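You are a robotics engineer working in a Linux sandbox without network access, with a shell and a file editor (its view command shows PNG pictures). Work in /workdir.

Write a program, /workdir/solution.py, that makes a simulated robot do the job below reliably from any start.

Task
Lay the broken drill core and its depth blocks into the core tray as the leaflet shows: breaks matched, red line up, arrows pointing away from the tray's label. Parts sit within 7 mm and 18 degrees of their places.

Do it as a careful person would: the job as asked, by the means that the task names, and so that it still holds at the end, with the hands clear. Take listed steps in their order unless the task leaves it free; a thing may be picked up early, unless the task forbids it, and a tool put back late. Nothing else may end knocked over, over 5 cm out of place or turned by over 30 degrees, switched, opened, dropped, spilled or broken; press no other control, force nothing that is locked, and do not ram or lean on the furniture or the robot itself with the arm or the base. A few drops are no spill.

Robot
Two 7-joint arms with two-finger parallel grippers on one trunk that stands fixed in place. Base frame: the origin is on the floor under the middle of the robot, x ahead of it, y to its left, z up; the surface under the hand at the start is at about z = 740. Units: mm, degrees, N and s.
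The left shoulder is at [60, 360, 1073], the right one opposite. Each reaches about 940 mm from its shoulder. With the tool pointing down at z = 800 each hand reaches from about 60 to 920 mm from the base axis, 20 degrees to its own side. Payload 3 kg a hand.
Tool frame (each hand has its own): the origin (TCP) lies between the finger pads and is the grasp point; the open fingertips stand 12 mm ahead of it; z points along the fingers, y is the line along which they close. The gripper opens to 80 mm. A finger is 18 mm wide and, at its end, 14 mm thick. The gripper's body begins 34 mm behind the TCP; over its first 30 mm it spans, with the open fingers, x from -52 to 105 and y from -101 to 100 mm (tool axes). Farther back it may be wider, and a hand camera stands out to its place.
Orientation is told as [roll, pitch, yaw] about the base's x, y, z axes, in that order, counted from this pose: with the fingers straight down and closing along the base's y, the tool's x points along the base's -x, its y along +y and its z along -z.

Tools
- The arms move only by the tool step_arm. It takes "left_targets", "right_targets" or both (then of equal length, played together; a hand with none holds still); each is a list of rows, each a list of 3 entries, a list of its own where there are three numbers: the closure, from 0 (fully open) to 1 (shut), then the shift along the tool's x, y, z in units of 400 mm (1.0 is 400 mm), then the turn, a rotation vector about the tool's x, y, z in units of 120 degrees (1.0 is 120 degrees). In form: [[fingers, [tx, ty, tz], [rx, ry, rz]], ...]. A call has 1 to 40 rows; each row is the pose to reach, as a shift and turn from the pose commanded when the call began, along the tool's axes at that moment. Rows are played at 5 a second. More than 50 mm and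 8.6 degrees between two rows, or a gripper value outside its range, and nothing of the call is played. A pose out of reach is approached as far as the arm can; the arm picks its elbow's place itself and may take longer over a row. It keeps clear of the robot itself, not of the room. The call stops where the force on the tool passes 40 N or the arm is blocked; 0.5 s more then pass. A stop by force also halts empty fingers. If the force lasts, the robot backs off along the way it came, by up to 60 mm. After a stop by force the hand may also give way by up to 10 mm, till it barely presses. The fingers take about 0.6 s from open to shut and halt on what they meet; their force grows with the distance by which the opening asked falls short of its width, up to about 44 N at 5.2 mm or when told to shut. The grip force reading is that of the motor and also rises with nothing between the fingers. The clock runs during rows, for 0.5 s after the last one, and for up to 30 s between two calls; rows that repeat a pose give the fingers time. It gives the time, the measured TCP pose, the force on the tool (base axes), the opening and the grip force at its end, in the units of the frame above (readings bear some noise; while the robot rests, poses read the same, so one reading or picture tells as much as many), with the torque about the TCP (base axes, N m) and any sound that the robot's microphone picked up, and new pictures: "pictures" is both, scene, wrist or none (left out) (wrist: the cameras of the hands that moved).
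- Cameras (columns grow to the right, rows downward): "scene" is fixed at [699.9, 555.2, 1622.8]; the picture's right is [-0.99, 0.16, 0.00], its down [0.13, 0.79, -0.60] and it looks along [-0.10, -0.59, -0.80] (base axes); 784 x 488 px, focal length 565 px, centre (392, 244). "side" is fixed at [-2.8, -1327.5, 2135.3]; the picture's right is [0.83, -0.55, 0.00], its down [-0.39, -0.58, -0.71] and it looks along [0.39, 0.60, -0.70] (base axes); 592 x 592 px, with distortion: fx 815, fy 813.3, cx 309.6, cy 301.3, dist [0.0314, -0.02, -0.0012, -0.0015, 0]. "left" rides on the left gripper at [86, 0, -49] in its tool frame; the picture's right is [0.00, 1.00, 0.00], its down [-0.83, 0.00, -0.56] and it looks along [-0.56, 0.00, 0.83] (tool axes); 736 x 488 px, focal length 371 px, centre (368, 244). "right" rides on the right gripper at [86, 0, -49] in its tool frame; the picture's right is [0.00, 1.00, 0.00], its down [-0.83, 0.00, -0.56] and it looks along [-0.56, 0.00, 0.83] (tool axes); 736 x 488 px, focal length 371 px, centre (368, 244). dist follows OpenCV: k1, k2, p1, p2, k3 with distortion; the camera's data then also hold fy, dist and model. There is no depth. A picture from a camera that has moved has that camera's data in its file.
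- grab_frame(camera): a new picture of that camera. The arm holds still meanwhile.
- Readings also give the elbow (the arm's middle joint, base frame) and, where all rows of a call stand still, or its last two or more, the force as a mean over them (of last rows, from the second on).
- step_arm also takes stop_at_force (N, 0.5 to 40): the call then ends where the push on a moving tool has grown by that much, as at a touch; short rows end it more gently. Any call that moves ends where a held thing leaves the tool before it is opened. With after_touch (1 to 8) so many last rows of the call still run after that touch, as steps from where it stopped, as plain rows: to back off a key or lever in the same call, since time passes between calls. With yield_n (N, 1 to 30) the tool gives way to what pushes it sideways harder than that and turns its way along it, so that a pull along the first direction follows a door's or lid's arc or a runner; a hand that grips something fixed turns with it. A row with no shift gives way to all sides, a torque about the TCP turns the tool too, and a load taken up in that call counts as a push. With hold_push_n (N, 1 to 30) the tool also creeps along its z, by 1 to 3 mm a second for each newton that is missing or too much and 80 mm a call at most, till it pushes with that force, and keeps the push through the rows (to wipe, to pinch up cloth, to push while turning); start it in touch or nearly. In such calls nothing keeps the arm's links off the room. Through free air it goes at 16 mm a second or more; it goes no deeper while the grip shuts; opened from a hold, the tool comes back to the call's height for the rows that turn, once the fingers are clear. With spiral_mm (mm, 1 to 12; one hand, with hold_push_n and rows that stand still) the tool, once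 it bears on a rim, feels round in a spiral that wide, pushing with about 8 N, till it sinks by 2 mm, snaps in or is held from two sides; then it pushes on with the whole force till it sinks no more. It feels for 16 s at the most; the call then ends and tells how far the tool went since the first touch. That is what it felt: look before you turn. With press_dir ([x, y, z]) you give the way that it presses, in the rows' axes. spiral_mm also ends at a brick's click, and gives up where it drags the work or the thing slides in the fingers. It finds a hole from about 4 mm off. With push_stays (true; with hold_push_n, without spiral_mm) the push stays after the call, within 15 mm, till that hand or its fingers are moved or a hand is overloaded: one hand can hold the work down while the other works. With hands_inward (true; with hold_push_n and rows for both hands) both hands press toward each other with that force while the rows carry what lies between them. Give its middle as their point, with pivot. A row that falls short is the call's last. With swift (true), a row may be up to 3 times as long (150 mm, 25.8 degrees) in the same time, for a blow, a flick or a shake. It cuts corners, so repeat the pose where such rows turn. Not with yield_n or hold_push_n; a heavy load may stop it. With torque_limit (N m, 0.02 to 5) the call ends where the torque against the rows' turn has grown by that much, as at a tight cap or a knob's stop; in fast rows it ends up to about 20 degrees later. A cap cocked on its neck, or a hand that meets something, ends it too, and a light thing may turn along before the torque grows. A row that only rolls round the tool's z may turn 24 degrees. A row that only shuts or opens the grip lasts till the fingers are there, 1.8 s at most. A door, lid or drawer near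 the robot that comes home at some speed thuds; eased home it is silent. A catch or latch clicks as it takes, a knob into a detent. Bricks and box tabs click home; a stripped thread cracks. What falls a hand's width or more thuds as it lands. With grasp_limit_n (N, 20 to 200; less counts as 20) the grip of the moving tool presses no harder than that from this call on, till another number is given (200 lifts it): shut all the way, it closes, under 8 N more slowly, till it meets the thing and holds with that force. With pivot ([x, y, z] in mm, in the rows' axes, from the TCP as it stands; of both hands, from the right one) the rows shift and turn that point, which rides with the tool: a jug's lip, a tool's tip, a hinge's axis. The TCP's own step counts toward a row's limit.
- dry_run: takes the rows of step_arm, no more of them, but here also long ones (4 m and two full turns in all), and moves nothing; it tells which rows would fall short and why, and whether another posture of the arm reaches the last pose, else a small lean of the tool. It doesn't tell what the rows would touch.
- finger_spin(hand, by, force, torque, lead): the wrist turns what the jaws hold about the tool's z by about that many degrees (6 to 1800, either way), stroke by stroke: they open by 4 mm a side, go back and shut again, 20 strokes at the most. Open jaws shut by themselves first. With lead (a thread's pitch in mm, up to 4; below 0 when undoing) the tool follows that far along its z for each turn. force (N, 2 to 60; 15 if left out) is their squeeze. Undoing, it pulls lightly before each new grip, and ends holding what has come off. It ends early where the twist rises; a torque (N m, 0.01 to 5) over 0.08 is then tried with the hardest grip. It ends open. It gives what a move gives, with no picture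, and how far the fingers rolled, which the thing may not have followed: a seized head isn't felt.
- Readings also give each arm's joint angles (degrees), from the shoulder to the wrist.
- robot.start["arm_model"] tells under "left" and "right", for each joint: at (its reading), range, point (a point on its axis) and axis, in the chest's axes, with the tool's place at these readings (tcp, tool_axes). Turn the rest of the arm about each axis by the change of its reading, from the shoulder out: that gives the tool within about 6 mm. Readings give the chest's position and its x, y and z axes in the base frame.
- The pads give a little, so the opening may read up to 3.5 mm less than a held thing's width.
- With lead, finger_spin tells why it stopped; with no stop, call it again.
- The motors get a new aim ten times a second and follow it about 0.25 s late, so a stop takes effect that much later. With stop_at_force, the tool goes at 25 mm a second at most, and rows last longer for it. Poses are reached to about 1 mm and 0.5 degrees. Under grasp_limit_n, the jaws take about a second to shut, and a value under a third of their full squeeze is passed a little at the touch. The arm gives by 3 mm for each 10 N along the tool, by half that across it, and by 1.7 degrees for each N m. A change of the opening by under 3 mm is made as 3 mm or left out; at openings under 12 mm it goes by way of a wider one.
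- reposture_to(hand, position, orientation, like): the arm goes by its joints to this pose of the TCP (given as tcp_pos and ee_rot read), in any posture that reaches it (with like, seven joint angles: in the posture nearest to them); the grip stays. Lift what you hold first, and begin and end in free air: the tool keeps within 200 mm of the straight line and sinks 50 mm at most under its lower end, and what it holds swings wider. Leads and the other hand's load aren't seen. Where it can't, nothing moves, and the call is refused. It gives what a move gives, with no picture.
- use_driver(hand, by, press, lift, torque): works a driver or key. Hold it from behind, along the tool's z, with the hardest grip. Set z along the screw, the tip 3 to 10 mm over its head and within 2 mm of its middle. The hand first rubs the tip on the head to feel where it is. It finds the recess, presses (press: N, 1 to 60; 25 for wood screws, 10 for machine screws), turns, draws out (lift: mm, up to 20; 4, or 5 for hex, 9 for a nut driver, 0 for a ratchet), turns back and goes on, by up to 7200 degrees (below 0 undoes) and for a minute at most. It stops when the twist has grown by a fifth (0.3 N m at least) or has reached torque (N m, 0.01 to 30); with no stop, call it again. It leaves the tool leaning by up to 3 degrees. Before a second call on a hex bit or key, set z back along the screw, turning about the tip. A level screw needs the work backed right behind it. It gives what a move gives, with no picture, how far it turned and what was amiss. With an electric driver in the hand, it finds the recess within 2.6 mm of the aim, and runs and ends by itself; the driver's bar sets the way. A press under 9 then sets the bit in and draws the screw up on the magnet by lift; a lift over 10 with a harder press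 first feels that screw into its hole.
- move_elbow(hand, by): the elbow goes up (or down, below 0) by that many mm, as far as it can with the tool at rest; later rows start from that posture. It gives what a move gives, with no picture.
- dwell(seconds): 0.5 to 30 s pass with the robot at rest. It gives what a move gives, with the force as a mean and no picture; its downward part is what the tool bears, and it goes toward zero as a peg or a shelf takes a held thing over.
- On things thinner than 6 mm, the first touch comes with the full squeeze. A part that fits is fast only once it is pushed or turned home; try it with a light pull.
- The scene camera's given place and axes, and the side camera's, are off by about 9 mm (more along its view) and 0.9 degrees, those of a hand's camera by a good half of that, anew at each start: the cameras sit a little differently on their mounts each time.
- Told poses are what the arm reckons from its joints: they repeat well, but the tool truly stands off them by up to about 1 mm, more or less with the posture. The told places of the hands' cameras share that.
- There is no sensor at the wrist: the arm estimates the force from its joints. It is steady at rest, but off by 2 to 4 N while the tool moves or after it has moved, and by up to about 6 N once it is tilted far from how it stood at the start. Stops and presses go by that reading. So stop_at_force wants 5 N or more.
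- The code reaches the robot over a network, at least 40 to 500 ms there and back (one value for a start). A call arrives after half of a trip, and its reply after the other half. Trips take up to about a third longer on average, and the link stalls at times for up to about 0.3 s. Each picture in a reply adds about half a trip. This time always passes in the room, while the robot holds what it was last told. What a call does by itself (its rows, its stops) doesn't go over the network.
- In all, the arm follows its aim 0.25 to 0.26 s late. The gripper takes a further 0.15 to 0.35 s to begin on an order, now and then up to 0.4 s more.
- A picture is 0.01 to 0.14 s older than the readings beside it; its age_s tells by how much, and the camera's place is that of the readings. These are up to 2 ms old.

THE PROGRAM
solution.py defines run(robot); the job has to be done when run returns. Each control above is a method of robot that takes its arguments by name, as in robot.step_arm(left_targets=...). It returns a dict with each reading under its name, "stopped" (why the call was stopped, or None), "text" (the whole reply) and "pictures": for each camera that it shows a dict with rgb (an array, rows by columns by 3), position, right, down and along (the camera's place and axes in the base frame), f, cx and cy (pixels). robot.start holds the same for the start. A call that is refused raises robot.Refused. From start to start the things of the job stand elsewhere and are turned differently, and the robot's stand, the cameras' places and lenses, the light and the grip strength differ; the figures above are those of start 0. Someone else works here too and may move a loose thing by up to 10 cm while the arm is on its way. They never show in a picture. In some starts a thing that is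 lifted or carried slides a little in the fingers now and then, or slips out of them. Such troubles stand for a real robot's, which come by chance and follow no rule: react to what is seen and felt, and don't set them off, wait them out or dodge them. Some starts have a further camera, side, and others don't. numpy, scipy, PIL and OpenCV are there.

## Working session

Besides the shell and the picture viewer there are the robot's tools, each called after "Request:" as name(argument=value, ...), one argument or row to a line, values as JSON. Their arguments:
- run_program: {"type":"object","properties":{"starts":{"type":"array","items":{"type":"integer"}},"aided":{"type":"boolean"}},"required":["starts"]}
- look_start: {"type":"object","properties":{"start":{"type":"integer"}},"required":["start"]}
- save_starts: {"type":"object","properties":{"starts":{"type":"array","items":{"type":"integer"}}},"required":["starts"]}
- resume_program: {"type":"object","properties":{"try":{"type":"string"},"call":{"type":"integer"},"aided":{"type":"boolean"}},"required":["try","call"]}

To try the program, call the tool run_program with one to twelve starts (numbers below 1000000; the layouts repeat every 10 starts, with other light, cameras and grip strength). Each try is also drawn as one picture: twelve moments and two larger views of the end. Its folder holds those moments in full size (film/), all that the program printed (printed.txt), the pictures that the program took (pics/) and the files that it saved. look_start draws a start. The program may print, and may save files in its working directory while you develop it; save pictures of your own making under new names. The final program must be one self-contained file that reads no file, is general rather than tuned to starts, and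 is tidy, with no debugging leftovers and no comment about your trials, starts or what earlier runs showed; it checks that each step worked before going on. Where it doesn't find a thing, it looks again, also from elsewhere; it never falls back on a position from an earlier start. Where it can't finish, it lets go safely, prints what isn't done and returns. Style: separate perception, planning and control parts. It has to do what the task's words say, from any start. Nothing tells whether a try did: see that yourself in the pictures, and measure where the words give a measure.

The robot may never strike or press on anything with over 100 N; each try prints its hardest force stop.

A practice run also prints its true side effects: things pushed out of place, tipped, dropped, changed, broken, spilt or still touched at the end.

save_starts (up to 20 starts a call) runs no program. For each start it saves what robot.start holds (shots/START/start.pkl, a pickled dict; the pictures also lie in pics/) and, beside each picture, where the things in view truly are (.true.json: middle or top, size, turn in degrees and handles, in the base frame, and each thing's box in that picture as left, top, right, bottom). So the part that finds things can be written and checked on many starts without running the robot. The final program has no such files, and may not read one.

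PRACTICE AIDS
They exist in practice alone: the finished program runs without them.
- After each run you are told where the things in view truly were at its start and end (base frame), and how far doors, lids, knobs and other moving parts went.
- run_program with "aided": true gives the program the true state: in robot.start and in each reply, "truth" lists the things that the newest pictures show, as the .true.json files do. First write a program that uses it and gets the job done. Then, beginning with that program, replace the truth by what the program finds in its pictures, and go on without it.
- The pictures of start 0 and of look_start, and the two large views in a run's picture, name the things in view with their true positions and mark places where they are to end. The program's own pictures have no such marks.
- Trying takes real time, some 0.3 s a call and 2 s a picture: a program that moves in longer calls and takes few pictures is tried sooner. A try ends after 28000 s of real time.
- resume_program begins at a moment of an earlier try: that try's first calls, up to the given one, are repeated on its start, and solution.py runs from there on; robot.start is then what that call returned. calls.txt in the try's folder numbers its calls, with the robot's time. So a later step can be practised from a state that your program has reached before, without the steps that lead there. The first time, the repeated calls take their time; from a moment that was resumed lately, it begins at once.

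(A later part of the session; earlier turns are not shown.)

```bash
cd /workdir && cat src/e_plan.py
```

```text
# ======================================================================================
# Planning
# ======================================================================================

HOVER, SPARE_OPENING, SKEW_OPENING = 55.0, 8.0, 52.0
Grasps = namedtuple("Grasps", "tools openings costs")


class Move(namedtuple("Move", "cost part side grasp opening end lift", defaults=[None] * 6)):
    """One hold of a part. grasp is the tool's pose in the part's frame; the part is let go at end, raised by lift."""

    @property
    def skew(self):
        return self.opening >= SKEW_OPENING


NO_MOVE = Move(np.inf)


def arm_joints(side, tools):
    """Where the wrist and the raised elbow are for these tool poses, and the way from the tool's axis to the wrist."""
    axes, shoulder = tools[:, :3, 2], SHOULDERS[side]
    behind, elbows = tools[:, :3, 3] - WRIST_BEHIND * axes, shoulder
    for _ in range(2):
        aside = unit(np.cross(axes, np.cross(elbows - behind, axes)))
        wrists = behind + WRIST_ASIDE * aside
        span, outward = norm(wrists - shoulder)[:, None], unit(wrists - shoulder)
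        along = (span ** 2 + UPPER_ARM ** 2 - FOREARM ** 2) / (2 * span)
        up = np.sqrt(np.maximum(UPPER_ARM ** 2 - along ** 2, 0)) * unit(Z - outward * outward[:, 2:])
        elbows = shoulder + along * outward + up
    return wrists, elbows, aside


def twists_of(side, tools, aside):
    """How far the arm's last joint is turned from the middle of its range."""
    along_x, along_y = ((aside * tools[:, :3, i]).sum(axis=1) for i in (0, 1))
    return wrapped(np.degrees(np.arctan2(along_y, along_x)) + 45 * SIDES[side])


def posture_costs(side, tools):
    """How awkward these tool poses are for the arm; infinite where it can't take them."""
    wrists, elbows, aside = arm_joints(side, tools)
    slack = UPPER_ARM + FOREARM - norm(wrists - SHOULDERS[side])
    twist = np.abs(twists_of(side, tools, aside))
    bend, tilt = (np.degrees(np.arccos(np.clip((tools[:, :3, 2] * way).sum(axis=1), -1, 1)))
                  for way in (unit(elbows - wrists), -Z))
    costs = (tilt / 25) ** 2 + np.maximum((25 - slack) / 12, 0) ** 2 + np.maximum((twist - 130) / 15, 0) ** 2
    off_trunk = (slack < 470) & (tools[:, 0, 3] > np.interp(tools[:, 2, 3], (900, 1000), (400, 280)))
    return np.where(off_trunk & (slack > 6) & (twist < 158) & (bend > 25) & (tilt < 56), costs, np.inf)


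def split(side, tool):
    """A tool pose as position, lean and yaw, with the yaw counted within the range of the arm's last joint."""
    up = -tool[:3, 2]
    lean = unit(np.cross(Z, up)) * np.degrees(np.arccos(np.clip(up[2], -1, 1)))
    yaw = angles_of(moved(tool, turn=-lean) @ FINGERS_DOWN)[0]
    outward = tool[:3, 3] - SHOULDERS[side]
    twist = twists_of(side, tool[None], arm_joints(side, tool[None])[2])[0]
    rough_yaw = np.degrees(np.arctan2(outward[1], outward[0])) - 45 * SIDES[side] + twist
    return np.r_[tool[:3, 3], lean[:2], rough_yaw + wrapped(yaw - rough_yaw)]


def path_through(side, tools, stride=30.0):
    """Tool poses in short steps from the first of the given ones through the others."""
    path = [tools[0]]
    for start, end in itertools.pairwise(split(side, tool) for tool in tools):
        count = int(np.ceil(max(norm((end - start)[:3]) / stride, norm((end - start)[3:]) / 7.0)))
        path += [moved(tool_pose(step[:3], step[5]), turn=np.r_[step[3:5], 0])
                 for step in np.linspace(start, end, count + 1)[1:]]


def above(tools, height):
    """Tool poses drawn upward in the plane of the pads, so that open fingers slip past what is between them."""
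    closing = tools[..., :3, 1]
    return moved(tools, height * unit(Z - closing * closing[..., 2:]))


def pad_depth(pitch):
    """How far a pad reaches below the TCP when the tool is pitched."""
    return PAD_AHEAD * np.cos(np.radians(pitch)) + PAD_HALF_WIDTH * abs(np.sin(np.radians(pitch)))


def some_of(grasps, chosen):
    return Grasps(*(values[chosen] for values in grasps))


def grasps_from(shape, holds):
    """Each hold is a frame on the part, how far the pads reach past it, the tool's pitch, the opening and a cost."""
    tools = np.array([frame @ pose((0, 0, pad_depth(pitch) - bite), 0, pitch) @ tool_pose((0, 0, 0), flip)
                      for frame, bite, pitch, _, _ in holds for flip in (0, 180)])
    behind = (tools[:, :3, 2] * tools[:, :3, 3]).sum(axis=1) - (tools[:, :3, 2] @ shape.corners.T).min(axis=1)
    return some_of(Grasps(tools, *np.repeat([hold[3:] for hold in holds], 2, axis=0).T), behind < PALM_BEHIND - 1)


@functools.cache
def square_grasps(shape):
    """The tool's poses in a part's frame in which the pads lie flat on the part."""
    if isinstance(shape, Core):
        return grasps_from(shape, [
            (pose((x, 0, 0), roll=roll), bite, pitch, 2 * Core.RADIUS + SPARE_OPENING, cost + (x / 11) ** 2)
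            for x in (0, -12, 12, -24, 24) if abs(x) < shape.length / 2 - 12
            for roll in np.arange(-180, 180, 4.5) for pitch in range(-50, 51, 10)
            for bite, cost in ((9.0, 0.0), (4.8, 0.4), (2.8, 1.5 + abs(pitch) / 10))])
    return grasps_from(shape, [
        (pose(yaw=yaw, pitch=quarter), bite, pitch, 2 * half_width + SPARE_OPENING, cost)
        for yaw, half_width in ((0, shape.high[1]), (90, shape.high[0])) for quarter in range(0, 360, 90)
        for pitch in range(-45, 46, 15) for bite, cost in ((6.0, 0.0), (0.0, 0.4), (-8.5, 1.5))
        if quarter == 0 or bite >= 0])


def skew_grasps(part):
    """Grasps aslant across a part as it lies, or by a core's ends. They serve to bring it out of an awkward spot."""
    shape, (_, slope, roll) = part.shape, angles_of(part.pose)
    if isinstance(shape, Core):
        ways = [(90, 0, 9.0, 0), (90, 0, 1.0, 1), (0, 0, -2.0, 8)]
        ways += [(skew, x, bite, abs(skew) / 18 + abs(x) / 10 + 6 / bite) for skew in (22, -22, 35, -35)
                 for x in np.array([0, -1, 1]) * min(shape.length / 2 - 6, 24) for bite in (9.0, 4.0)]
        level = pose(roll=-roll)
    else:
        level = pose(pitch=slope, roll=roll).T
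        ways = [(skew, 0, bite, 12 * (1 - np.abs(level @ pose(yaw=skew))[:, 1].max()) - bite / 4)
                for skew in range(0, 180, 15) for bite in (6.0, 1.0, -4.0)]
    grasps = grasps_from(shape, [
        (level @ pose(yaw=skew, roll=lean) @ pose(x * X), bite, pitch, WIDE_OPEN, cost + abs(lean) / 10)
        for skew, x, bite, cost in ways for lean in range(-12, 13, 4) for pitch in range(-50, 51, 5)])
    gaps = np.concatenate([shape.distance(apply(tools, HAND.fingers(WIDE_OPEN)), 20).min(axis=1)
                           for tools in np.array_split(grasps.tools, 20)])
    return some_of(grasps._replace(openings=np.clip(WIDE_OPEN - 2 * (gaps - 6), SKEW_OPENING, WIDE_OPEN)), gaps > 2.5)


def squared(move):
    """A move as it is once the jaws have turned a core that lay aslant between them."""
    up, closing = move.part.pose[2, :3], move.grasp[:3, 1]
    turn = moved(pose(), turn=up * np.degrees(np.arctan(closing[0] / (closing @ np.cross(up, X)))))
    return move._replace(grasp=turn @ move.grasp, end=move.end @ turn.T, opening=2 * Core.RADIUS + SPARE_OPENING)


def tilt_of(frame):
    return np.degrees(np.arccos(np.clip(frame[2, 2], -1, 1)))


class Planner:
    """Chooses moves and paths that keep the hand clear of all that the scene holds."""
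    REGRASP, CLUTTER_RADIUS = 12.0, 10.0

    def __init__(self, scene):
        self.scene = scene
        self.mishaps = {side: [] for side in SIDES}

    def room(self, points, without=None, limit=16.0):
        """For each row of points, their least distance from the table and from all that is on it."""
        columns = np.ascontiguousarray(np.moveaxis(points, -1, 0))
        lows, highs = columns.min(axis=2).T - limit, columns.max(axis=2).T + limit
        room = np.minimum(lows[:, 2] - self.scene.height, 0) + limit
        for thing in self.scene.solids(without):
            corners = apply(thing.pose, thing.shape.corners)
            near = ((lows < corners.max(axis=0)) & (highs > corners.min(axis=0))).all(axis=1)
            if near.any():
                room[near] = np.minimum(room[near], thing.distance(points[near], limit).min(axis=1))
        near = self.scene.clutter.query((lows + highs) / 2, distance_upper_bound=400)[0] < norm(highs - lows) / 2
        distances = self.scene.clutter.query(points[near], distance_upper_bound=limit + self.CLUTTER_RADIUS)[0]
        room[near] = np.minimum(room[near], distances.min(axis=1) - self.CLUTTER_RADIUS)
        return room

    def finger_room(self, tools, openings, without=None, hand=HAND):
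        return self.room(apply(tools, hand.fingers(openings)), without)

    def arm_room(self, side, tools, without=None, hand=HAND):
        """The room around the hand's body, the wrist and the forearm."""
        wrists, elbows, aside = arm_joints(side, tools)
        across, forearm = np.cross(tools[:, :3, 2], aside), unit(elbows - wrists)
        balls = [tools[:, :3, 3] - behind * tools[:, :3, 2] for behind in (140, 190, 240)]
        balls += [wrists + 50 * sign * across + back * forearm for sign in (-1, 0, 1) for back in (0, 70, 140)]
        return np.minimum(self.room(apply(tools, hand.body), without), self.room(np.stack(balls, 1), without, 71) - 55)

    def reach_costs(self, side, tools):
        """The cost of gripping or letting go at these tool poses, were there room all round."""
        costs = np.full(len(tools), np.inf)
        upright = (tools[:, 2, 2] < -0.55) & (np.abs(tools[:, 2, 1]) < 0.4)
        costs[upright] = posture_costs(side, tools[upright])
        return costs + sum(5 * alike(tools, mishap, 15, 12) for mishap in self.mishaps[side])

    def room_costs(self, side, part, tools, openings, most_lift, hand=HAND):
        """The cost of tight room at these tool poses, and how far each has to be raised to clear the fingers."""
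        lifts, costs = np.zeros(len(tools)), np.full(len(tools), np.inf)
        fingers = self.finger_room(tools, openings, part, hand)
        if (wide := openings >= SKEW_OPENING).any():
            fingers[wide] = np.minimum(fingers[wide], self.finger_room(tools[wide], 0.6 * openings[wide], part, hand))
        while (tight := (fingers < 0.8) & (lifts + 1.0 - fingers <= most_lift)).any():
            lifts[tight] += 1.0 - fingers[tight]
            fingers[tight] = self.finger_room(moved(tools[tight], lifts[tight, None] * Z), openings[tight], part, hand)
        clear = fingers >= 0.8
        if clear.any():
            tools = moved(tools[clear], lifts[clear, None] * Z)
            approach = np.concatenate([tools, above(tools, HOVER / 2), above(tools, HOVER), moved(tools, HOVER * Z)])
            body = self.arm_room(side, approach, part, hand).reshape(4, -1).min(axis=0)
            costs[clear] = np.where(body > 2, 5 * np.exp(-body / 3) + (lifts[clear] / 2.5) ** 2, np.inf)
        return costs, lifts

    def best_move(self, part, start, ends, bound=np.inf, grasps=None, sides=SIDES):
        """The best way to take a part in a single hold from a pose to any of some (pose, extra cost) pairs.

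        The cheapest grasps are checked first with the hand's corners, and then with its whole skin.
        """
        grasps, best = grasps or square_grasps(part.shape), Move(bound)
        options = {}
        for side in sides:
            costs = grasps.costs + self.reach_costs(side, start @ grasps.tools)
            options[side] = some_of(grasps._replace(costs=costs), costs < bound)
        for (end, extra), side in itertools.product(ends, sides):
            tools, openings, floor = some_of(options[side], options[side].costs + extra < best.cost)
            picks, puts = start @ tools, end @ tools
            floor = floor + extra + self.reach_costs(side, puts)
            costs, lifts, checks = floor.copy(), np.zeros(len(floor)), np.zeros(len(floor), int)
            while costs.min(initial=np.inf) < best.cost:
                first = costs.argmin()
                if checks[first] == 2:
                    best = Move(costs[first], part, side, tools[first], openings[first], end, lifts[first])
                    break
                hand, count = ((HAND_CORNERS, 100), (HAND, 6))[checks[first]]
                due = np.flatnonzero((checks == checks[first]) & (costs < best.cost))
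                due = due[np.argsort(costs[due])[:count]]
                checks[due] += 1
                costs[due] = floor[due] + self.room_costs(side, part, picks[due], openings[due], 0, hand)[0]
                due = due[costs[due] < best.cost]
                more, lifts[due] = self.room_costs(side, part, puts[due], openings[due], 6, hand)
                costs[due] += more
        return best if best.side else NO_MOVE

    def goals(self, part, rolls=(0, -4.5, 4.5)):
        """The poses in which a part may be let go at its place; a core rights itself from a slight roll."""
        return [(place @ pose(roll=roll), (roll / 2.5) ** 2) for place in self.scene.places(part)
                for roll in (rolls if isinstance(part.shape, Core) else [0])]

    def free_spots(self, part):
        """Places on the bare table with much room around them, near the robot's middle."""
        points = GROUND + self.scene.height * Z
        bare = self.scene.bare.copy()
        for thing in self.scene.solids():
            bare[thing.distance(points + 10 * Z, 8) < 6] = thing is part and not self.scene.floor_under(part.pose)
        space = ndimage.distance_transform_edt(ndimage.binary_closing(bare)) * CELL
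        farthest = np.max([norm((points - shoulder)[..., :2]) for shoulder in SHOULDERS.values()], axis=0)
        worth = (space > 30) * (np.minimum(space, 70) - np.maximum(farthest - 760, 0) / 8)
        return [points[cell] for cell in itertools.islice(peaks_of(worth, 0, 50), 8)]

    def rests(self, part, attitudes, in_tray=True):
        """Free poses, each with a cost, in which a part can be set down to be taken anew; the cheapest first."""
        rests = [(pose(spot, yaw) @ rest, 2 + 0.3 * rank + 1.5 * abs(np.sin(np.radians(yaw))) + tilt_of(rest) / 2)
                 for rank, spot in enumerate(self.free_spots(part)) for rest in attitudes for yaw in range(0, 360, 45)]
        if in_tray and any(tilt_of(rest) < 1 for rest in attitudes):
            rests += [(self.scene.tray.pose @ pose((x, y, part.place[2, 3]), yaw), 0.0)
                      for x in range(-90, 91, 45) for y in (-TRAY_PITCH, 0) if y < part.place[1, 3] for yaw in (0, 180)]
        skins = apply(np.reshape([rest for rest, _ in rests], (-1, 4, 4)), part.shape.skin)
        free = self.room(skins + 2 * Z, part) > 0.5
        for other in self.scene.known_parts(part):
            free &= other.distance(skins, 20).min(axis=1) > 18
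        return sorted(itertools.compress(rests, free), key=lambda pair: pair[1])

    def move_on(self, part):
        """The move that takes a part to its place, or else to a rest from which that is easier."""
        goals = self.goals(part)
        best, found = self.best_move(part, part.pose, goals), 0
        if best.cost < self.REGRASP + 4:
            return best
        attitudes = [rest for rest in part.shape.rests_near(part.pose) if tilt_of(rest) < tilt_of(part.pose) + 9]
        for rest, extra in self.rests(part, attitudes):
            bound = best.cost - self.REGRASP
            if bound <= extra or found == 5:
                break
            move = self.best_move(part, part.pose, [(rest, extra)], bound)
            if move.side:
                own, *others = part.shape.rests_near(rest)
                righter = [(rest @ inverse(own) @ other, self.REGRASP + tilt_of(other) / 3)
                           for other in others if tilt_of(other) < tilt_of(rest) - 9]
                onward = self.best_move(part, rest, goals + righter, bound - move.cost)
                if onward.side:
                    best, found = move._replace(cost=move.cost + onward.cost + self.REGRASP), found + 1
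        return best

    def move_aside(self, part):
        """A move that takes a part, much as it lies, to a free spot of the table."""
        def to_table(grasps, attitude):
            rests = [(rest, extra) for rest, extra in self.rests(part, [attitude], False)
                     if norm((rest - part.pose)[:2, 3]) > 100]
            return self.best_move(part, part.pose, rests, grasps=grasps) if self.can_take(part, grasps) else NO_MOVE

        attitude = part.shape.rests_near(part.pose)[0]
        if (move := to_table(square_grasps(part.shape), attitude)).side:
            return move
        if isinstance(part.shape, Block):
            attitude = pose((0, 0, 0), 0, *angles_of(part.pose)[1:])
            attitude[2, 3] = -apply(attitude, part.shape.corners)[:, 2].min()
        return to_table(skew_grasps(part), attitude)

    def can_take(self, part, grasps=None):
        return bool(self.best_move(part, part.pose, [(part.pose, 0.0)], 30, grasps).side)

    def next_move(self, part):
        """The next move toward laying a part. It may be that of another part, which is in the way."""
        def loose_within(frame, distance):
            gaps = {other: other.distance(apply(frame, part.shape.skin), 100).min()
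                    for other in self.scene.known_parts(part) if self.scene.misfit(other)[0] > 12}
            return sorted((other for other in gaps if gaps[other] < distance), key=gaps.get)

        def moves():
            yield from map(self.move_aside, loose_within(place, 15))
            if loose_within(place, -3):
                return
            if takeable := self.can_take(part):
                yield self.move_on(part)
            if not takeable or self.scene.gap_to_things(part, apply(part.pose, part.shape.skin), 5) < 5:
                yield self.move_aside(part)
            yield from map(self.move_aside, loose_within(part.pose, 90))

        place = self.scene.places(part)[0]
        return next((move for move in moves() if move.side), NO_MOVE)

    def refined(self, move):
        """Much the same move, fitted to the pose that its part is now known to have."""
        grasps = skew_grasps(move.part) if move.skew else square_grasps(move.part.shape)
        ends = self.goals(move.part) if self.scene.misfit(move.part, move.end)[0] < 1 else [(move.end, 0.0)]
        return self.best_move(move.part, move.part.pose, ends, move.cost + 8,
                              some_of(grasps, alike(grasps.tools, move.grasp, 15, 20)), [move.side])

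    def release(self, move, ends):
        """The move, its part already held, led to the best of some (pose, extra cost) pairs."""
        if not ends:
            return NO_MOVE
        tools = np.array([end for end, _ in ends]) @ move.grasp
        costs, lifts = self.room_costs(move.side, move.part, tools, np.full(len(ends), move.opening), 8)
        costs += self.reach_costs(move.side, tools).clip(max=60) + [extra for _, extra in ends]
        best = costs.argmin()
        return move._replace(cost=costs[best], end=ends[best][0], lift=lifts[best]) if costs[best] < np.inf else NO_MOVE

    def entry(self, part, end):
        """The shift along the tray at which a part comes down clear of its neighbours."""
        shifts = np.arange(-10, 24, 0.5)[:, None] * self.scene.tray.pose[:3, 0]
        slices = np.concatenate([part.shape.corners * (share, 1, 1) for share in np.linspace(0, 1, 15)])
        room = self.room(apply(end, slices) + 8 * Z + shifts[:, None], part, 3.5)
        return shifts[np.argmax(room - 0.02 * norm(shifts))]

    def view_of(self, point, distance):
        """The arm and the tool pose that best show a point from above; None for both where there is none."""
        aim = CAMERA_PLACE + distance * CAMERA_AIM
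        yaws, pitches = grid((0, -35, 35), (15, 0, -15, -30)).reshape(-1, 2).T
        tools = np.array([tool_pose(point, yaw, pitch) @ pose(-aim) for yaw, pitch in zip(yaws, pitches)])
        best = np.inf, None, None
        for side in SIDES:
            clear = np.minimum(self.arm_room(side, tools), self.finger_room(tools, WIDE_OPEN)) > 15
            costs = posture_costs(side, tools) + np.abs(yaws) / 50 - pitches / 12 - SIDES[side] * point[1] / 200
            if clear.any() and costs[clear].min() < best[0]:
                best = costs[clear].min(), side, tools[clear][costs[clear].argmin()]
        return best[1:]

    def route(self, side, start, goal, opening, load=None):
        """A clear path between two tool poses, or None. load is a held part's points in the tool's frame."""
        def drawn_in(tool, pull):
            return moved(tool, rise * Z + pull * unit((SHOULDERS[side] - tool[:3, 3]) * [1, 1, 0]))

        best, least, stride = None, np.inf, 30 if load is None else 20
        for rise, first, last in sorted(itertools.product((0, 25, 70, 150), *[(0, 60, 160, 260)] * 2), key=sum):
            cost = (2 * rise + first + last) / 30
            if cost < least:
                path = path_through(side, [start, drawn_in(start, first), drawn_in(goal, last), goal], stride)
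                cost += 20 * np.isinf(posture_costs(side, path[1:-1])).sum()
                cost += 0 if load is None else sum(not self.scene.over_table(tool) for tool in path)
            if cost < least:
                room = np.minimum(self.arm_room(side, path, hand=ROUGH_HAND), self.finger_room(path, opening, hand=ROUGH_HAND))
                room = room if load is None else np.minimum(room, self.room(apply(path, load)))
                cost += np.sum(((14 - room[1:-1]).clip(0) / 5) ** 4)
                if cost < least and room.min() > min(1.5, room[0] - 1):
                    best, least = path, cost
        return best
```

```bash
cd /workdir && cat src/f_control.py
```

```text
# ======================================================================================
# Control
# ======================================================================================

class Arm:
    """One arm with its gripper and its camera."""
    ROWS_A_CALL, GUARD_FORCE = 22, 10.0

    def __init__(self, robot, side):
        self.robot, self.side, self.camera = robot, side, Camera()
        self.home = tool_pose(np.multiply(HOME_PLACE, (1, SIDES[side], 1)))
        self.opening = WIDE_OPEN
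        self.read(robot.start)

    def read(self, reply):
        roll, pitch, yaw = reply[f"{self.side}_ee_rot"]
        self.pose = pose(reply[f"{self.side}_tcp_pos"], yaw, pitch, roll) @ FINGERS_DOWN
        self.gap, self.elbow = reply[f"{self.side}_finger_gap"], reply[f"{self.side}_elbow"]

    @property
    def holding(self):
        return self.opening == 0 and self.gap > 10

    def play(self, tools, **options):
        """Plays tool poses as the rows of one call, and tells whether it ran to its end."""
        rows = [[float(1 - self.opening / WIDE_OPEN), (step[:3, 3] / 400).tolist(), (turn_of(step) / 120).tolist()]
                for step in inverse(self.pose) @ [*tools, tools[-1]]]
        reply = self.robot.step_arm(**{f"{self.side}_targets": rows}, **options)
        self.read(reply)
        return not reply["stopped"]

    def follow(self, path, **options):
        """Moves along a path of tool poses, and tells whether the tool came to rest at the last one."""
        for tools in np.array_split(path, np.ceil(len(path) / self.ROWS_A_CALL)):
            leeway = 3 + norm((tools[-1] - self.pose)[:3, 3]) / 100
            if not (self.play(tools, **options) and alike(self.pose, tools[-1], 1.3, 0.8)):
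                self.play([self.pose] * 3)
            if not alike(self.pose, tools[-1], leeway, leeway / 2):
                return False
        return True

    def raise_elbow(self):
        """Brings a sagging elbow back up to where the planner takes it to be."""
        sag = arm_joints(self.side, self.pose[None])[1][0, 2] - self.elbow[2]
        if sag > 20:
            with contextlib.suppress(self.robot.Refused):
                self.read(self.robot.move_elbow(hand=self.side, by=float(sag)))

    def unwind(self):
        """At home, undoes whatever twist the joints have taken on, which would cost reach."""
        joints = [float(angle * (1 if i % 2 else SIDES[self.side])) for i, angle in enumerate(HOME_JOINTS)]
        with contextlib.suppress(self.robot.Refused):
            self.read(self.robot.reposture_to(hand=self.side, position=self.home[:3, 3].tolist(),
                                              orientation=[0.0, 0.0, 0.0], like=joints))

    def move(self, *tools):
        return self.follow(path_through(self.side, [self.pose, *tools]))

    def feel(self, *tools):
        """Like move, but slowly, and only until the tool meets something."""
        return self.follow(path_through(self.side, [self.pose, *tools], 4.5), stop_at_force=self.GUARD_FORCE)

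    def grip(self, opening):
        self.opening = opening
        self.follow(np.array([self.pose] * 2))

    def look(self):
        reply = self.robot.grab_frame(camera=self.side)
        boxes = apply(self.pose, HAND_CORNERS.fingers(self.gap)).reshape(2, -1, 8, 3)
        covers = [np.concatenate(pair) for finger in boxes for pair in itertools.pairwise(finger)]
        return Picture(reply["pictures"][self.side], self.camera, covers)


class Job:
    """Lays the parts in the leaflet's order."""
    TRIES, SETBACKS, GOOD_FIT, PASSABLE_FIT = 24, 3, (4.0, 10.0), (6.0, 15.0)

    def __init__(self, robot):
        self.arms = {side: Arm(robot, side) for side in SIDES}
        self.scene = Scene()
        self.planner = Planner(self.scene)
        self.tray_disturbed = False

    def run(self):
        if not any(self.survey(shift) for shift in (0 * X, -40 * X + 60 * Y, -60 * Y - 60 * Z)):
            return
        for part in self.scene.parts:
            self.search(part)
        for _ in range(3):
            turns = []
            while due := [part for part in self.undone() if turns.count(part) < 2]:
                turns.append(due[0])
                self.lay(due[0])
                if self.tray_disturbed:
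                    self.inspect()
            self.inspect()
            if not self.undone():
                return

    def undone(self):
        return [part for part in self.scene.parts if not self.sits(part, self.PASSABLE_FIT)]

    def sits(self, part, limits):
        return np.less(self.scene.misfit(part), limits).all()

    def survey(self, shift):
        """Looks the table over from high up and from close by, and maps all that is on it."""
        scene, cameras = self.scene, [arm.camera for arm in self.arms.values()]
        self.arms["right"].move(self.arms["right"].home)
        high = self.tour({side: [tool_pose(shift + (440, y + aside, 1230), 0, -14) for y in ys for aside in (35, -35)]
                          for side, ys in (("left", [300]), ("right", [-150, -560]))})
        for camera in cameras:
            camera.table_colour = usual_table_colour([view for view in high if view.camera is camera], scene.height)
        if not scene.find_tray(high):
            return False
        low = self.tour({side: self.close_views(side) for side in SIDES})
        if not scene.calibrate(low, cameras):
            return False
        for picture in high + low:
            picture.locate()
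            scene.note_bare_table(picture)
        scene.find_outline()
        scene.leaflet = find_leaflet(high[::2] + low, scene.tray.pose)
        scene.find_racks(high[::2] + low)
        scene.find_parts(high[::2] + low)
        scene.find_clutter(zip(high[::2], high[1::2]), high + low)
        return True

    def tour(self, views):
        """Pictures from poses high enough to need no planning, one arm after the other."""
        pictures = []
        for side, tools in views.items():
            arm = self.arms[side]
            for tool in tools:
                arm.move(tool)
                pictures.append(arm.look())
            if arm.move(arm.home):
                arm.unwind()
        return pictures

    def close_views(self, side):
        """Poses that show an end of the tray from several sides, and then the table beside it."""
        views = [(-85, 130, 160, 85, 0), (-55, 130, 160, 0, -15), (-105, 130, 160, 0, 12), (-85, 150, 160, -85, 0),
                 (0, 320, 220, 0, -6), (-170, 250, 260, 0, 5), (-170, 440, 260, 0, 5)]
        return [tool_pose(self.scene.tray.pose[:3, 3] + (x, y * SIDES[side], z), yaw * SIDES[side], pitch)
                for x, y, z, yaw, pitch in views]

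    def travel(self, arm, goal, load=None):
        """Brings a hand to a pose by a clear path, with the other arm out of the way."""
        return all(self.park(other) for other in self.arms.values() if other is not arm) and self.go(arm, goal, load)

    def go(self, arm, goal, load=None):
        path = self.planner.route(arm.side, arm.pose, goal, max(arm.opening, arm.gap), load)
        if arrived := path is not None and arm.follow(path):
            arm.raise_elbow()
        return arrived

    def park(self, arm):
        if not alike(arm.pose, arm.home, 30, 10) and self.go(arm, arm.home):
            arm.unwind()
        return alike(arm.pose, arm.home, 150, 180)

    def look_at(self, point, distance):
        """A picture of a point, or None where no hand gets there."""
        side, tool = self.planner.view_of(point, distance)
        return self.arms[side].look() if side and self.travel(self.arms[side], tool) else None

    def search(self, part):
        """Looks for a part: closely wherever there is a clue, and then all over the table."""
        scene = self.scene
        spots = [scene.tray.pose[:3, 3] + (x, y, 0) for x, y in
                 ((-130, -440), (-130, -150), (-130, 150), (-130, 440), (0, 0), (110, -350), (110, 380))]
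        spots.sort(key=lambda spot: min((norm(spot - clue[:3, 3]) for clue in part.clues), default=0))
        followed = 0
        while part.pose is None and spots:
            if followed < min(len(part.clues), 5):
                picture = self.look_at(np.r_[part.clues[followed][:2, 3], scene.height + 20], 210)
                followed += 1
            else:
                picture = self.look_at(spots.pop(0), 330)
            if picture:
                scene.review(picture)
        return part.pose is not None

    def lay(self, part):
        """Moves a part until it is seen to sit at its place, or no way is left."""
        setbacks = 0
        for _ in range(self.TRIES):
            if setbacks == self.SETBACKS or not self.search(part) or self.sits(part, self.GOOD_FIT):
                return
            move = self.planner.next_move(part)
            blocked = not move.side
            if move.side and (move := self.approach(move)).side and (move := self.pick(move)).side:
                blocked = not self.put(move) and move.part.pose is not None
            if blocked:
                setbacks += 1
                self.inspect()
                if part.pose is not None and (picture := self.look_at(part.pose[:3, 3], 210)):
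                    self.scene.review(picture, [part])

    def approach(self, move):
        """Takes a close look at a part from above its grasp, and gives the move as it should then be made."""
        arm, part, expected = self.arms[move.side], move.part, move.part.pose
        arm.opening = move.opening
        if arrived := self.travel(arm, above(expected @ move.grasp, HOVER)):
            self.scene.review(arm.look(), [part])
        else:
            self.park(arm)
        if not arrived or part.pose is None:
            self.planner.mishaps[arm.side].append(expected @ move.grasp)
        elif alike(part.pose, expected, 12, 15) and not self.sits(part, self.GOOD_FIT):
            return self.planner.refined(move)
        return NO_MOVE

    def pick(self, move):
        """Grips and lifts a part, and gives the move to go on with if the part is then in the hand."""
        arm, part, tool = self.arms[move.side], move.part, move.part.pose @ move.grasp
        arm.opening = move.opening
        if arm.feel(above(tool, HOVER - 10), tool):
            arm.grip(0)
            if not arm.holding or not move.skew and abs(arm.gap + SPARE_OPENING - move.opening) > 4:
                arm.grip(move.opening)
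        if not arm.holding:
            self.planner.mishaps[arm.side].append(tool)
            arm.move(above(arm.pose, HOVER + tool[2, 3] - arm.pose[2, 3]))
            return NO_MOVE
        if move.skew and isinstance(part.shape, Core) and arm.gap < 2 * Core.RADIUS + 2:
            move = squared(move)
        arm.move(moved(arm.pose, 15 * Z), moved(arm.pose, HOVER * Z))
        return move if self.still_held(arm, part) else NO_MOVE

    def still_held(self, arm, part):
        """Whether a part is in the hand. If it has slipped out, it is to be looked for under the hand."""
        part.clues = [arm.pose] + (part.clues[:1] if part.held else [])
        part.pose, part.held = None, arm.holding
        if not part.held:
            arm.opening = WIDE_OPEN
            self.tray_disturbed |= self.scene.tray.distance(arm.pose[None, :3, 3], 200)[0] < 200
        return part.held

    def put(self, move):
        """Lets the held part go at the move's end, or else at some free spot. Tells whether it got to its end."""
        arm, part = self.arms[move.side], move.part
        to_place, diverted = self.scene.misfit(part, move.end)[0] < 1, False
        for attempt in range(5):
            hover = moved(move.end @ move.grasp, HOVER * Z)
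            arrived = self.travel(arm, hover, apply(inverse(move.grasp), part.shape.skin))
            picture = arm.look()
            if not self.still_held(arm, part):
                return False
            if not move.skew:
                move = move._replace(grasp=self.scene.measure_grasp(picture, part, arm.pose, move.grasp))
            picture.cover(apply(arm.pose @ inverse(move.grasp), 1.1 * part.shape.corners))
            self.scene.check_tray(picture)
            self.scene.review(picture)
            ends = self.planner.goals(part, np.arange(-6, 6.1, 1.5)) if to_place else [(move.end, 0.0)]
            ready = self.planner.release(move, [pair for pair in ends if alike(pair[0], move.end, 15, 30)])
            if arrived and ready.side and self.lower(arm, ready):
                self.let_go(arm, ready)
                return not diverted
            if not self.still_held(arm, part):
                return False
            self.planner.mishaps[arm.side].append(move.end @ move.grasp)
            if attempt or not ready.side:
                spare = self.planner.release(move, self.planner.rests(part, part.shape.rests_near(move.end), False))
                if spare.side:
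                    move, to_place, diverted = spare, False, True
        self.touch_down(arm)
        self.let_go(arm, move)
        return False

    def lower(self, arm, move):
        """Brings the held part down clear of its neighbours, and then up against them."""
        tool = moved(move.end @ move.grasp, max(move.lift, 0.5) * Z)
        entry = moved(tool, self.planner.entry(move.part, move.end) + 2 * Z)
        arm.feel(moved(entry, (HOVER - 10) * Z), entry, moved(tool, 2 * Z), tool)
        if alike(arm.pose, tool, 10 if move.skew else 4, 3) or alike(arm.pose, entry, 3, 3):
            return True
        arm.move(moved(arm.pose, (HOVER + tool[2, 3] - arm.pose[2, 3]) * Z))
        return False

    def touch_down(self, arm):
        arm.feel(moved(arm.pose, (self.scene.height + PAD_AHEAD - arm.pose[2, 3]) * Z))

    def let_go(self, arm, move):
        """Opens the hand, draws it back and looks how the part has come to lie."""
        move.part.pose, move.part.held = arm.pose @ inverse(move.grasp), False
        arm.grip(move.opening)
        arm.move(above(arm.pose, 15), above(arm.pose, HOVER))
        self.scene.review(arm.look(), [move.part])

    def inspect(self):
        """Measures all parts in the tray once more from above."""
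        for x in (95, -95):
            if picture := self.look_at(apply(self.scene.tray.pose, (x, -10, 20)), 250):
                self.scene.check_tray(picture)
                self.scene.review(picture, [part for part in self.scene.parts
                                            if part.place[0, 3] * x > 0 and self.scene.misfit(part)[0] < 20])

    def finish(self):
        """Sets down whatever is still held, takes the hands clear and tells what isn't done."""
        for part in self.undone():
            print(f"Not done: the {part.name} is not at its place in the tray.")
        for arm in self.arms.values():
            if arm.holding:
                self.touch_down(arm)
                arm.grip(min(arm.gap + SPARE_OPENING, WIDE_OPEN))
                arm.move(above(arm.pose, HOVER))
            self.park(arm)


def run(robot):
    job = Job(robot)
    try:
        job.run()
    except robot.Refused as refusal:
        print(f"The robot refused a move: {refusal}")
    finally:
        job.finish()
```

```bash
cd /workdir && cat src/d_scene.py
```

```text
class Scene:
    """What is known of the table and of the things on it."""
    DOUBTFUL, FAIR, SURE, BEYOND_DOUBT, LIKELIER = 0.22, 0.35, 0.5, 0.8, 1.12

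    def __init__(self):
        self.parts = [Part(name, shape, pose((x, y, TRAY_FLOOR - shape.low[2])))
                      for y, row in LEAFLET for name, x, shape in row]
        self.tray, self.racks = Thing(TRAY), []
        self.height = TABLE_HEIGHT
        self.bare, self.outline = np.zeros(GROUND.shape[:2], bool), None
        self.leaflet, self.clutter = None, cKDTree(np.empty((0, 3)))

    def boards(self):
        return [] if self.tray.pose is None else [self.tray, Thing(LABEL, self.tray.pose)] + self.racks

    def known_parts(self, without=None):
        return [part for part in self.parts if part.pose is not None and part is not without]

    def things(self, without=None):
        return self.boards() + self.known_parts(without)

    def solids(self, without=None):
        return self.things(without) + ([self.leaflet] if self.leaflet else [])

    def places(self, part):
        return [self.tray.pose @ part.place @ turn for turn in part.shape.symmetries]

    def misfit(self, part, frame=None):
        """How far a part is, or would be at some pose, off its place, in mm and in degrees."""
        frame = part.pose if frame is None else frame
        if frame is None:
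            return np.inf, np.inf
        steps = inverse(np.array(self.places(part))) @ frame
        return norm(steps[0, :3, 3]), norm(turn_of(steps)).min()

    def find_tray(self, pictures):
        """Finds the tray roughly, and its label's end by the colour."""
        label = grid(np.arange(-182, -164, 3), np.arange(-60, 61, 10), [5]).reshape(-1, 3)
        pale = [picture.share("pale") for picture in pictures]
        self.tray.pose = max(next(board_guesses(pictures, TRAY, self.height), [])[::2], default=None,
                             key=lambda guess: seen_share(pictures, pale, apply(guess, label)).mean())
        return self.tray.pose is not None

    def calibrate(self, pictures, cameras):
        """Fits the tray's pose and the cameras' mounts together, from other guesses too if need be."""
        for shift in (0 * Z, -7 * Z, 7 * Z, 8 * X, -8 * X):
            found = fit(pictures, TRAY, moved(self.tray.pose, shift), reaches=(16, 12, 8, 5, 3, 2, 1, 1),
                        slack=(20, 20, 4, 0.05, 0.05, 5), cameras=cameras)
            if found.score > 0.7:
                self.tray.pose, self.height = found.pose, found.pose[2, 3]
                return True
            for picture in pictures:
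                picture.camera.mount = pose()
                picture.locate()
        return False

    def fit_board(self, pictures, shape, guess):
        views = sorted(pictures, key=lambda picture: -picture.shows(apply(guess, shape.corners)).sum())[:4]
        return fit(views, shape, guess, self.known_parts(), (7, 5, 3, 2, 1.5), (10, 10, 0.3, 0.05, 0.05, 4))

    def check_tray(self, picture):
        """Measures the tray anew from close by, and tells whether it is still there."""
        found = fit([picture], TRAY, self.tray.pose, self.known_parts(), (4, 2, 1, 1), (0.5, 2, 0.1, 0.02, 0.02, 0.3))
        if found.score > self.FAIR:
            self.tray.pose = moved(found.pose, (self.height - found.pose[2, 3]) * Z)
        return found.score > self.FAIR or found.count < 30

    def find_racks(self, pictures):
        fits = [max((self.fit_board(pictures, RACK, guess) for guess in guesses[:2]), key=score_of)
                for guesses in board_guesses(pictures, RACK, self.height)]
        self.racks = [Thing(RACK, found.pose) for found in fits if found.score > 0.25]

    def find_clutter(self, pairs, pictures):
        """Maps all else that stands up from the table as a cloud of points, with the room under it taken as solid."""
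        def unexplained(points):
            points = points[(points[:, 2] > self.height + 25) & ~vacant(pictures, points)]
            for thing in self.solids():
                points = points[thing.distance(points, 30) > 25]
            return points

        known = [apply(thing.pose, thing.shape.corners) for thing in self.solids()]
        cloud = unexplained(np.concatenate([stereo_points(*pair, known) for pair in pairs]))
        cloud = thinned(cloud[cKDTree(cloud).query_ball_point(cloud, 10, return_length=True) >= 10], 4)
        beneath = thinned(np.concatenate([cloud - drop * Z for drop in range(8, 400, 8)]), 8)
        self.clutter = cKDTree(np.concatenate([cloud, unexplained(beneath)]))

    def note_bare_table(self, picture):
        points = GROUND + self.height * Z
        steep = unit(picture.eye - points)[..., 2] > 0.5
        self.bare |= steep & (sample(picture.open * picture.share("table"), picture.project(points)) > 0.7)

    def find_outline(self):
        """The table's outline: the hull of the bare patches that hang together with the tray."""
        points = GROUND + self.height * Z
        tray = self.tray.distance(points, 10) < 5
        top = ndimage.binary_opening(self.bare, iterations=2) | tray
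        labels = ndimage.label(ndimage.binary_dilation(top, iterations=6))[0]
        self.outline = cv2.convexHull(np.float32(points[top & (labels == labels[tray][0]), :2]))

    def gap_to_edge(self, point):
        return cv2.pointPolygonTest(self.outline, point[:2].tolist(), True)

    def over_table(self, frame):
        rows, columns = np.abs(GROUND[:, 0, 0] - frame[0, 3]) < 22, np.abs(GROUND[0, :, 1] - frame[1, 3]) < 22
        foot = np.array([[*frame[:2, 3], self.height]])
        return self.bare[rows][:, columns].any() or any(board.distance(foot, 60)[0] < 60 for board in self.boards())

    def floor_under(self, frame):
        """How high above the table the channels lie at a place; 0 off the tray and the racks."""
        return max((TRAY_FLOOR if board is self.tray else RACK_FLOOR for board in [self.tray] + self.racks
                    if (np.abs(local(board.pose, frame[:3, 3]))[:2] < board.shape.high[:2]).all()), default=0.0)

    def gap_to_things(self, part, points, limit):
        return min(thing.distance(points, limit).min() for thing in self.solids(part))

    def plausible(self, pictures, part, frame):
        """Whether a pose puts a part on the table, in no other thing's room and nowhere seen to be empty."""
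        body = apply(frame, 0.6 * part.shape.skin)
        return (self.over_table(frame) and 0 < body[:, 2].min() - self.height < 60
                and self.gap_to_things(part, body, 1) > 0
                and all(seen_through(picture, part.shape, frame) < 0.3 for picture in pictures))

    def let_down(self, shape, frame, eye):
        """A level pose, slid along the line of sight until the shape bears on the table, a rack or the tray."""
        ray, floor = (eye - frame[:3, 3]) / (eye[2] - frame[2, 3]), self.height + self.floor_under(frame)
        skin = apply(frame, shape.skin)
        shifts = (floor - apply(frame, shape.corners)[:, 2].min() + np.arange(16)[:, None]) * ray
        depths = -np.min([board.distance(skin + shifts[:, None], 1) for board in self.boards()], axis=(0, 2))
        return moved(frame, shifts[np.argmax(depths < 1.5)])

    def fit_lying(self, views, part, frame):
        """Fits a part near a pose, given that it lies level."""
        rest, rolls = part.shape.rests_near(frame)[0], isinstance(part.shape, Core)
        yaw, _, roll = angles_of(frame @ inverse(rest))
        level = pose(frame[:3, 3], yaw, 0, roll * rolls) @ moved(rest, -rest[:3, 3])
        found = fit_part(views, part.shape, self.let_down(part.shape, level, views[0].eye), self.things(part),
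                         reaches=(3, 1.5, 1), slack=(8, 8, 0.05, 15 if rolls else 0.2, 0.2, 15), axes=pose(yaw=yaw))
        return found._replace(score=found.score * self.LIKELIER)

    def weighed(self, views, shape, found):
        """A fit with its score weighed by how usual its pose is, and by whether the part's print confirms it."""
        if isinstance(shape, Core):
            oddness = all(unit(local(found.pose, view.eye))[2] < 0.2 for view in views) + abs(found.pose[2, 0])
        else:
            oddness = 2 * ((found.pose[2, 2] < 0.95) - max(print_seen(view, shape, found.pose) for view in views))
        return found._replace(score=found.score / self.LIKELIER ** oddness)

    def best_fit(self, pictures, views, part, guesses):
        """The best plausible fit of a part to some of the pictures, from any of some rough poses."""
        fits = []
        for guess in guesses:
            free = fit_part(views, part.shape, guess, self.things(part))
            if free.score > 0.1:
                lying = self.fit_lying(views, part, free.pose)
                if alike(free.pose, lying.pose, 15, np.degrees(7 / norm(part.shape.high))):
                    afloat = free.pose[2, 3] > lying.pose[2, 3] + 3
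                    free = Fit(free.pose if afloat else lying.pose, free.score / self.LIKELIER ** (2 * afloat), 0)
                fits += [lying, free]
        return max((self.weighed(views, part.shape, found) for found in fits
                    if self.plausible(pictures, part, found.pose)), key=score_of, default=NO_FIT)

    def sighting(self, pictures, part, spot):
        """The best fit of a part to the patch of colour at a spot."""
        def best_of(attitudes):
            return self.best_fit(pictures, views, part, rough_poses(views, part.shape, spot, attitudes))

        found, views = NO_FIT, None
        for _ in range(2):
            spot = np.r_[spot[:2], self.height + 20]
            if views != (views := best_views(pictures, part.shape, spot)):
                found = best_of(part.shape.outlines)
                if found.score < self.BEYOND_DOUBT and self.gap_to_things(part, spot[None], 35) < 35:
                    found = max(found, best_of(part.shape.leanings), key=score_of)
            if found.score > self.DOUBTFUL:
                spot = found.pose[:3, 3]
        return found

    def find_parts(self, pictures):
        """Looks for all parts that have no known pose. Doubtful sightings are kept as clues."""
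        missing = [part for part in self.parts if part.pose is None and not part.held]
        sightings = [(self.sighting(pictures, part, spot), part) for part in missing
                     for spot in spots_like(pictures, part.shape, self.height) if self.over_table(pose(spot))]
        for found, part in sorted(sightings, key=lambda pair: -pair[0].score):
            if part.pose is None and found.score > self.DOUBTFUL and self.plausible([], part, found.pose):
                if found.score > self.SURE:
                    part.pose = found.pose
                    self.clutter = cKDTree(self.clutter.data[part.distance(self.clutter.data, 30) > 25])
                elif not any(alike(clue, found.pose, 30, 180) for clue in part.clues):
                    part.clues.append(found.pose)

    def measure(self, picture, part):
        """Fits a part anew near its known pose, or notes that it isn't there."""
        views = [picture]
        found = max(self.weighed(views, part.shape, self.fit_lying(views, part, part.pose)),
                    self.best_fit(views, views, part, [part.pose]), key=score_of)
        if found.score < self.BEYOND_DOUBT:
            found = max(found, self.sighting(views, part, part.pose[:3, 3]), key=score_of)
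        frames = found.pose @ np.array(part.shape.symmetries)
        frame = frames[norm(turn_of(inverse(part.pose) @ frames)).argmin()]
        if found.score > (self.DOUBTFUL if alike(frame, part.pose, 4, 8) else self.FAIR):
            part.pose = frame
        else:
            part.lose()

    def review(self, picture, sought=()):
        """Takes in a new picture: measures the sought parts anew, and notes which others have left or turned up."""
        self.note_bare_table(picture)
        for part in self.known_parts():
            if part not in sought and seen_through(picture, part.shape, part.pose) > 0.4:
                part.lose()
        for part in sought:
            self.measure(picture, part)
        self.find_parts([picture])

    def measure_grasp(self, picture, part, tool, grasp):
        """The tool's pose in the frame of the part that it holds, as the picture shows it."""
        slack = (4, 0.4, 4, 6 if isinstance(part.shape, Core) else 1, 8, 1)
        best = Fit(tool @ inverse(grasp), self.FAIR, 0)
        for x, z, pitch in [(0, 0, 0)] + list(itertools.product((0, -10, 10), (4,), (0, -15, 15))):
            guess = tool @ pose((x, 0, z), 0, pitch) @ inverse(grasp)
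            best = max(best, fit([picture], part.shape, guess, slack=slack, axes=tool), key=score_of)
            if best.score > 0.7:
                break
        return inverse(best.pose) @ tool
```

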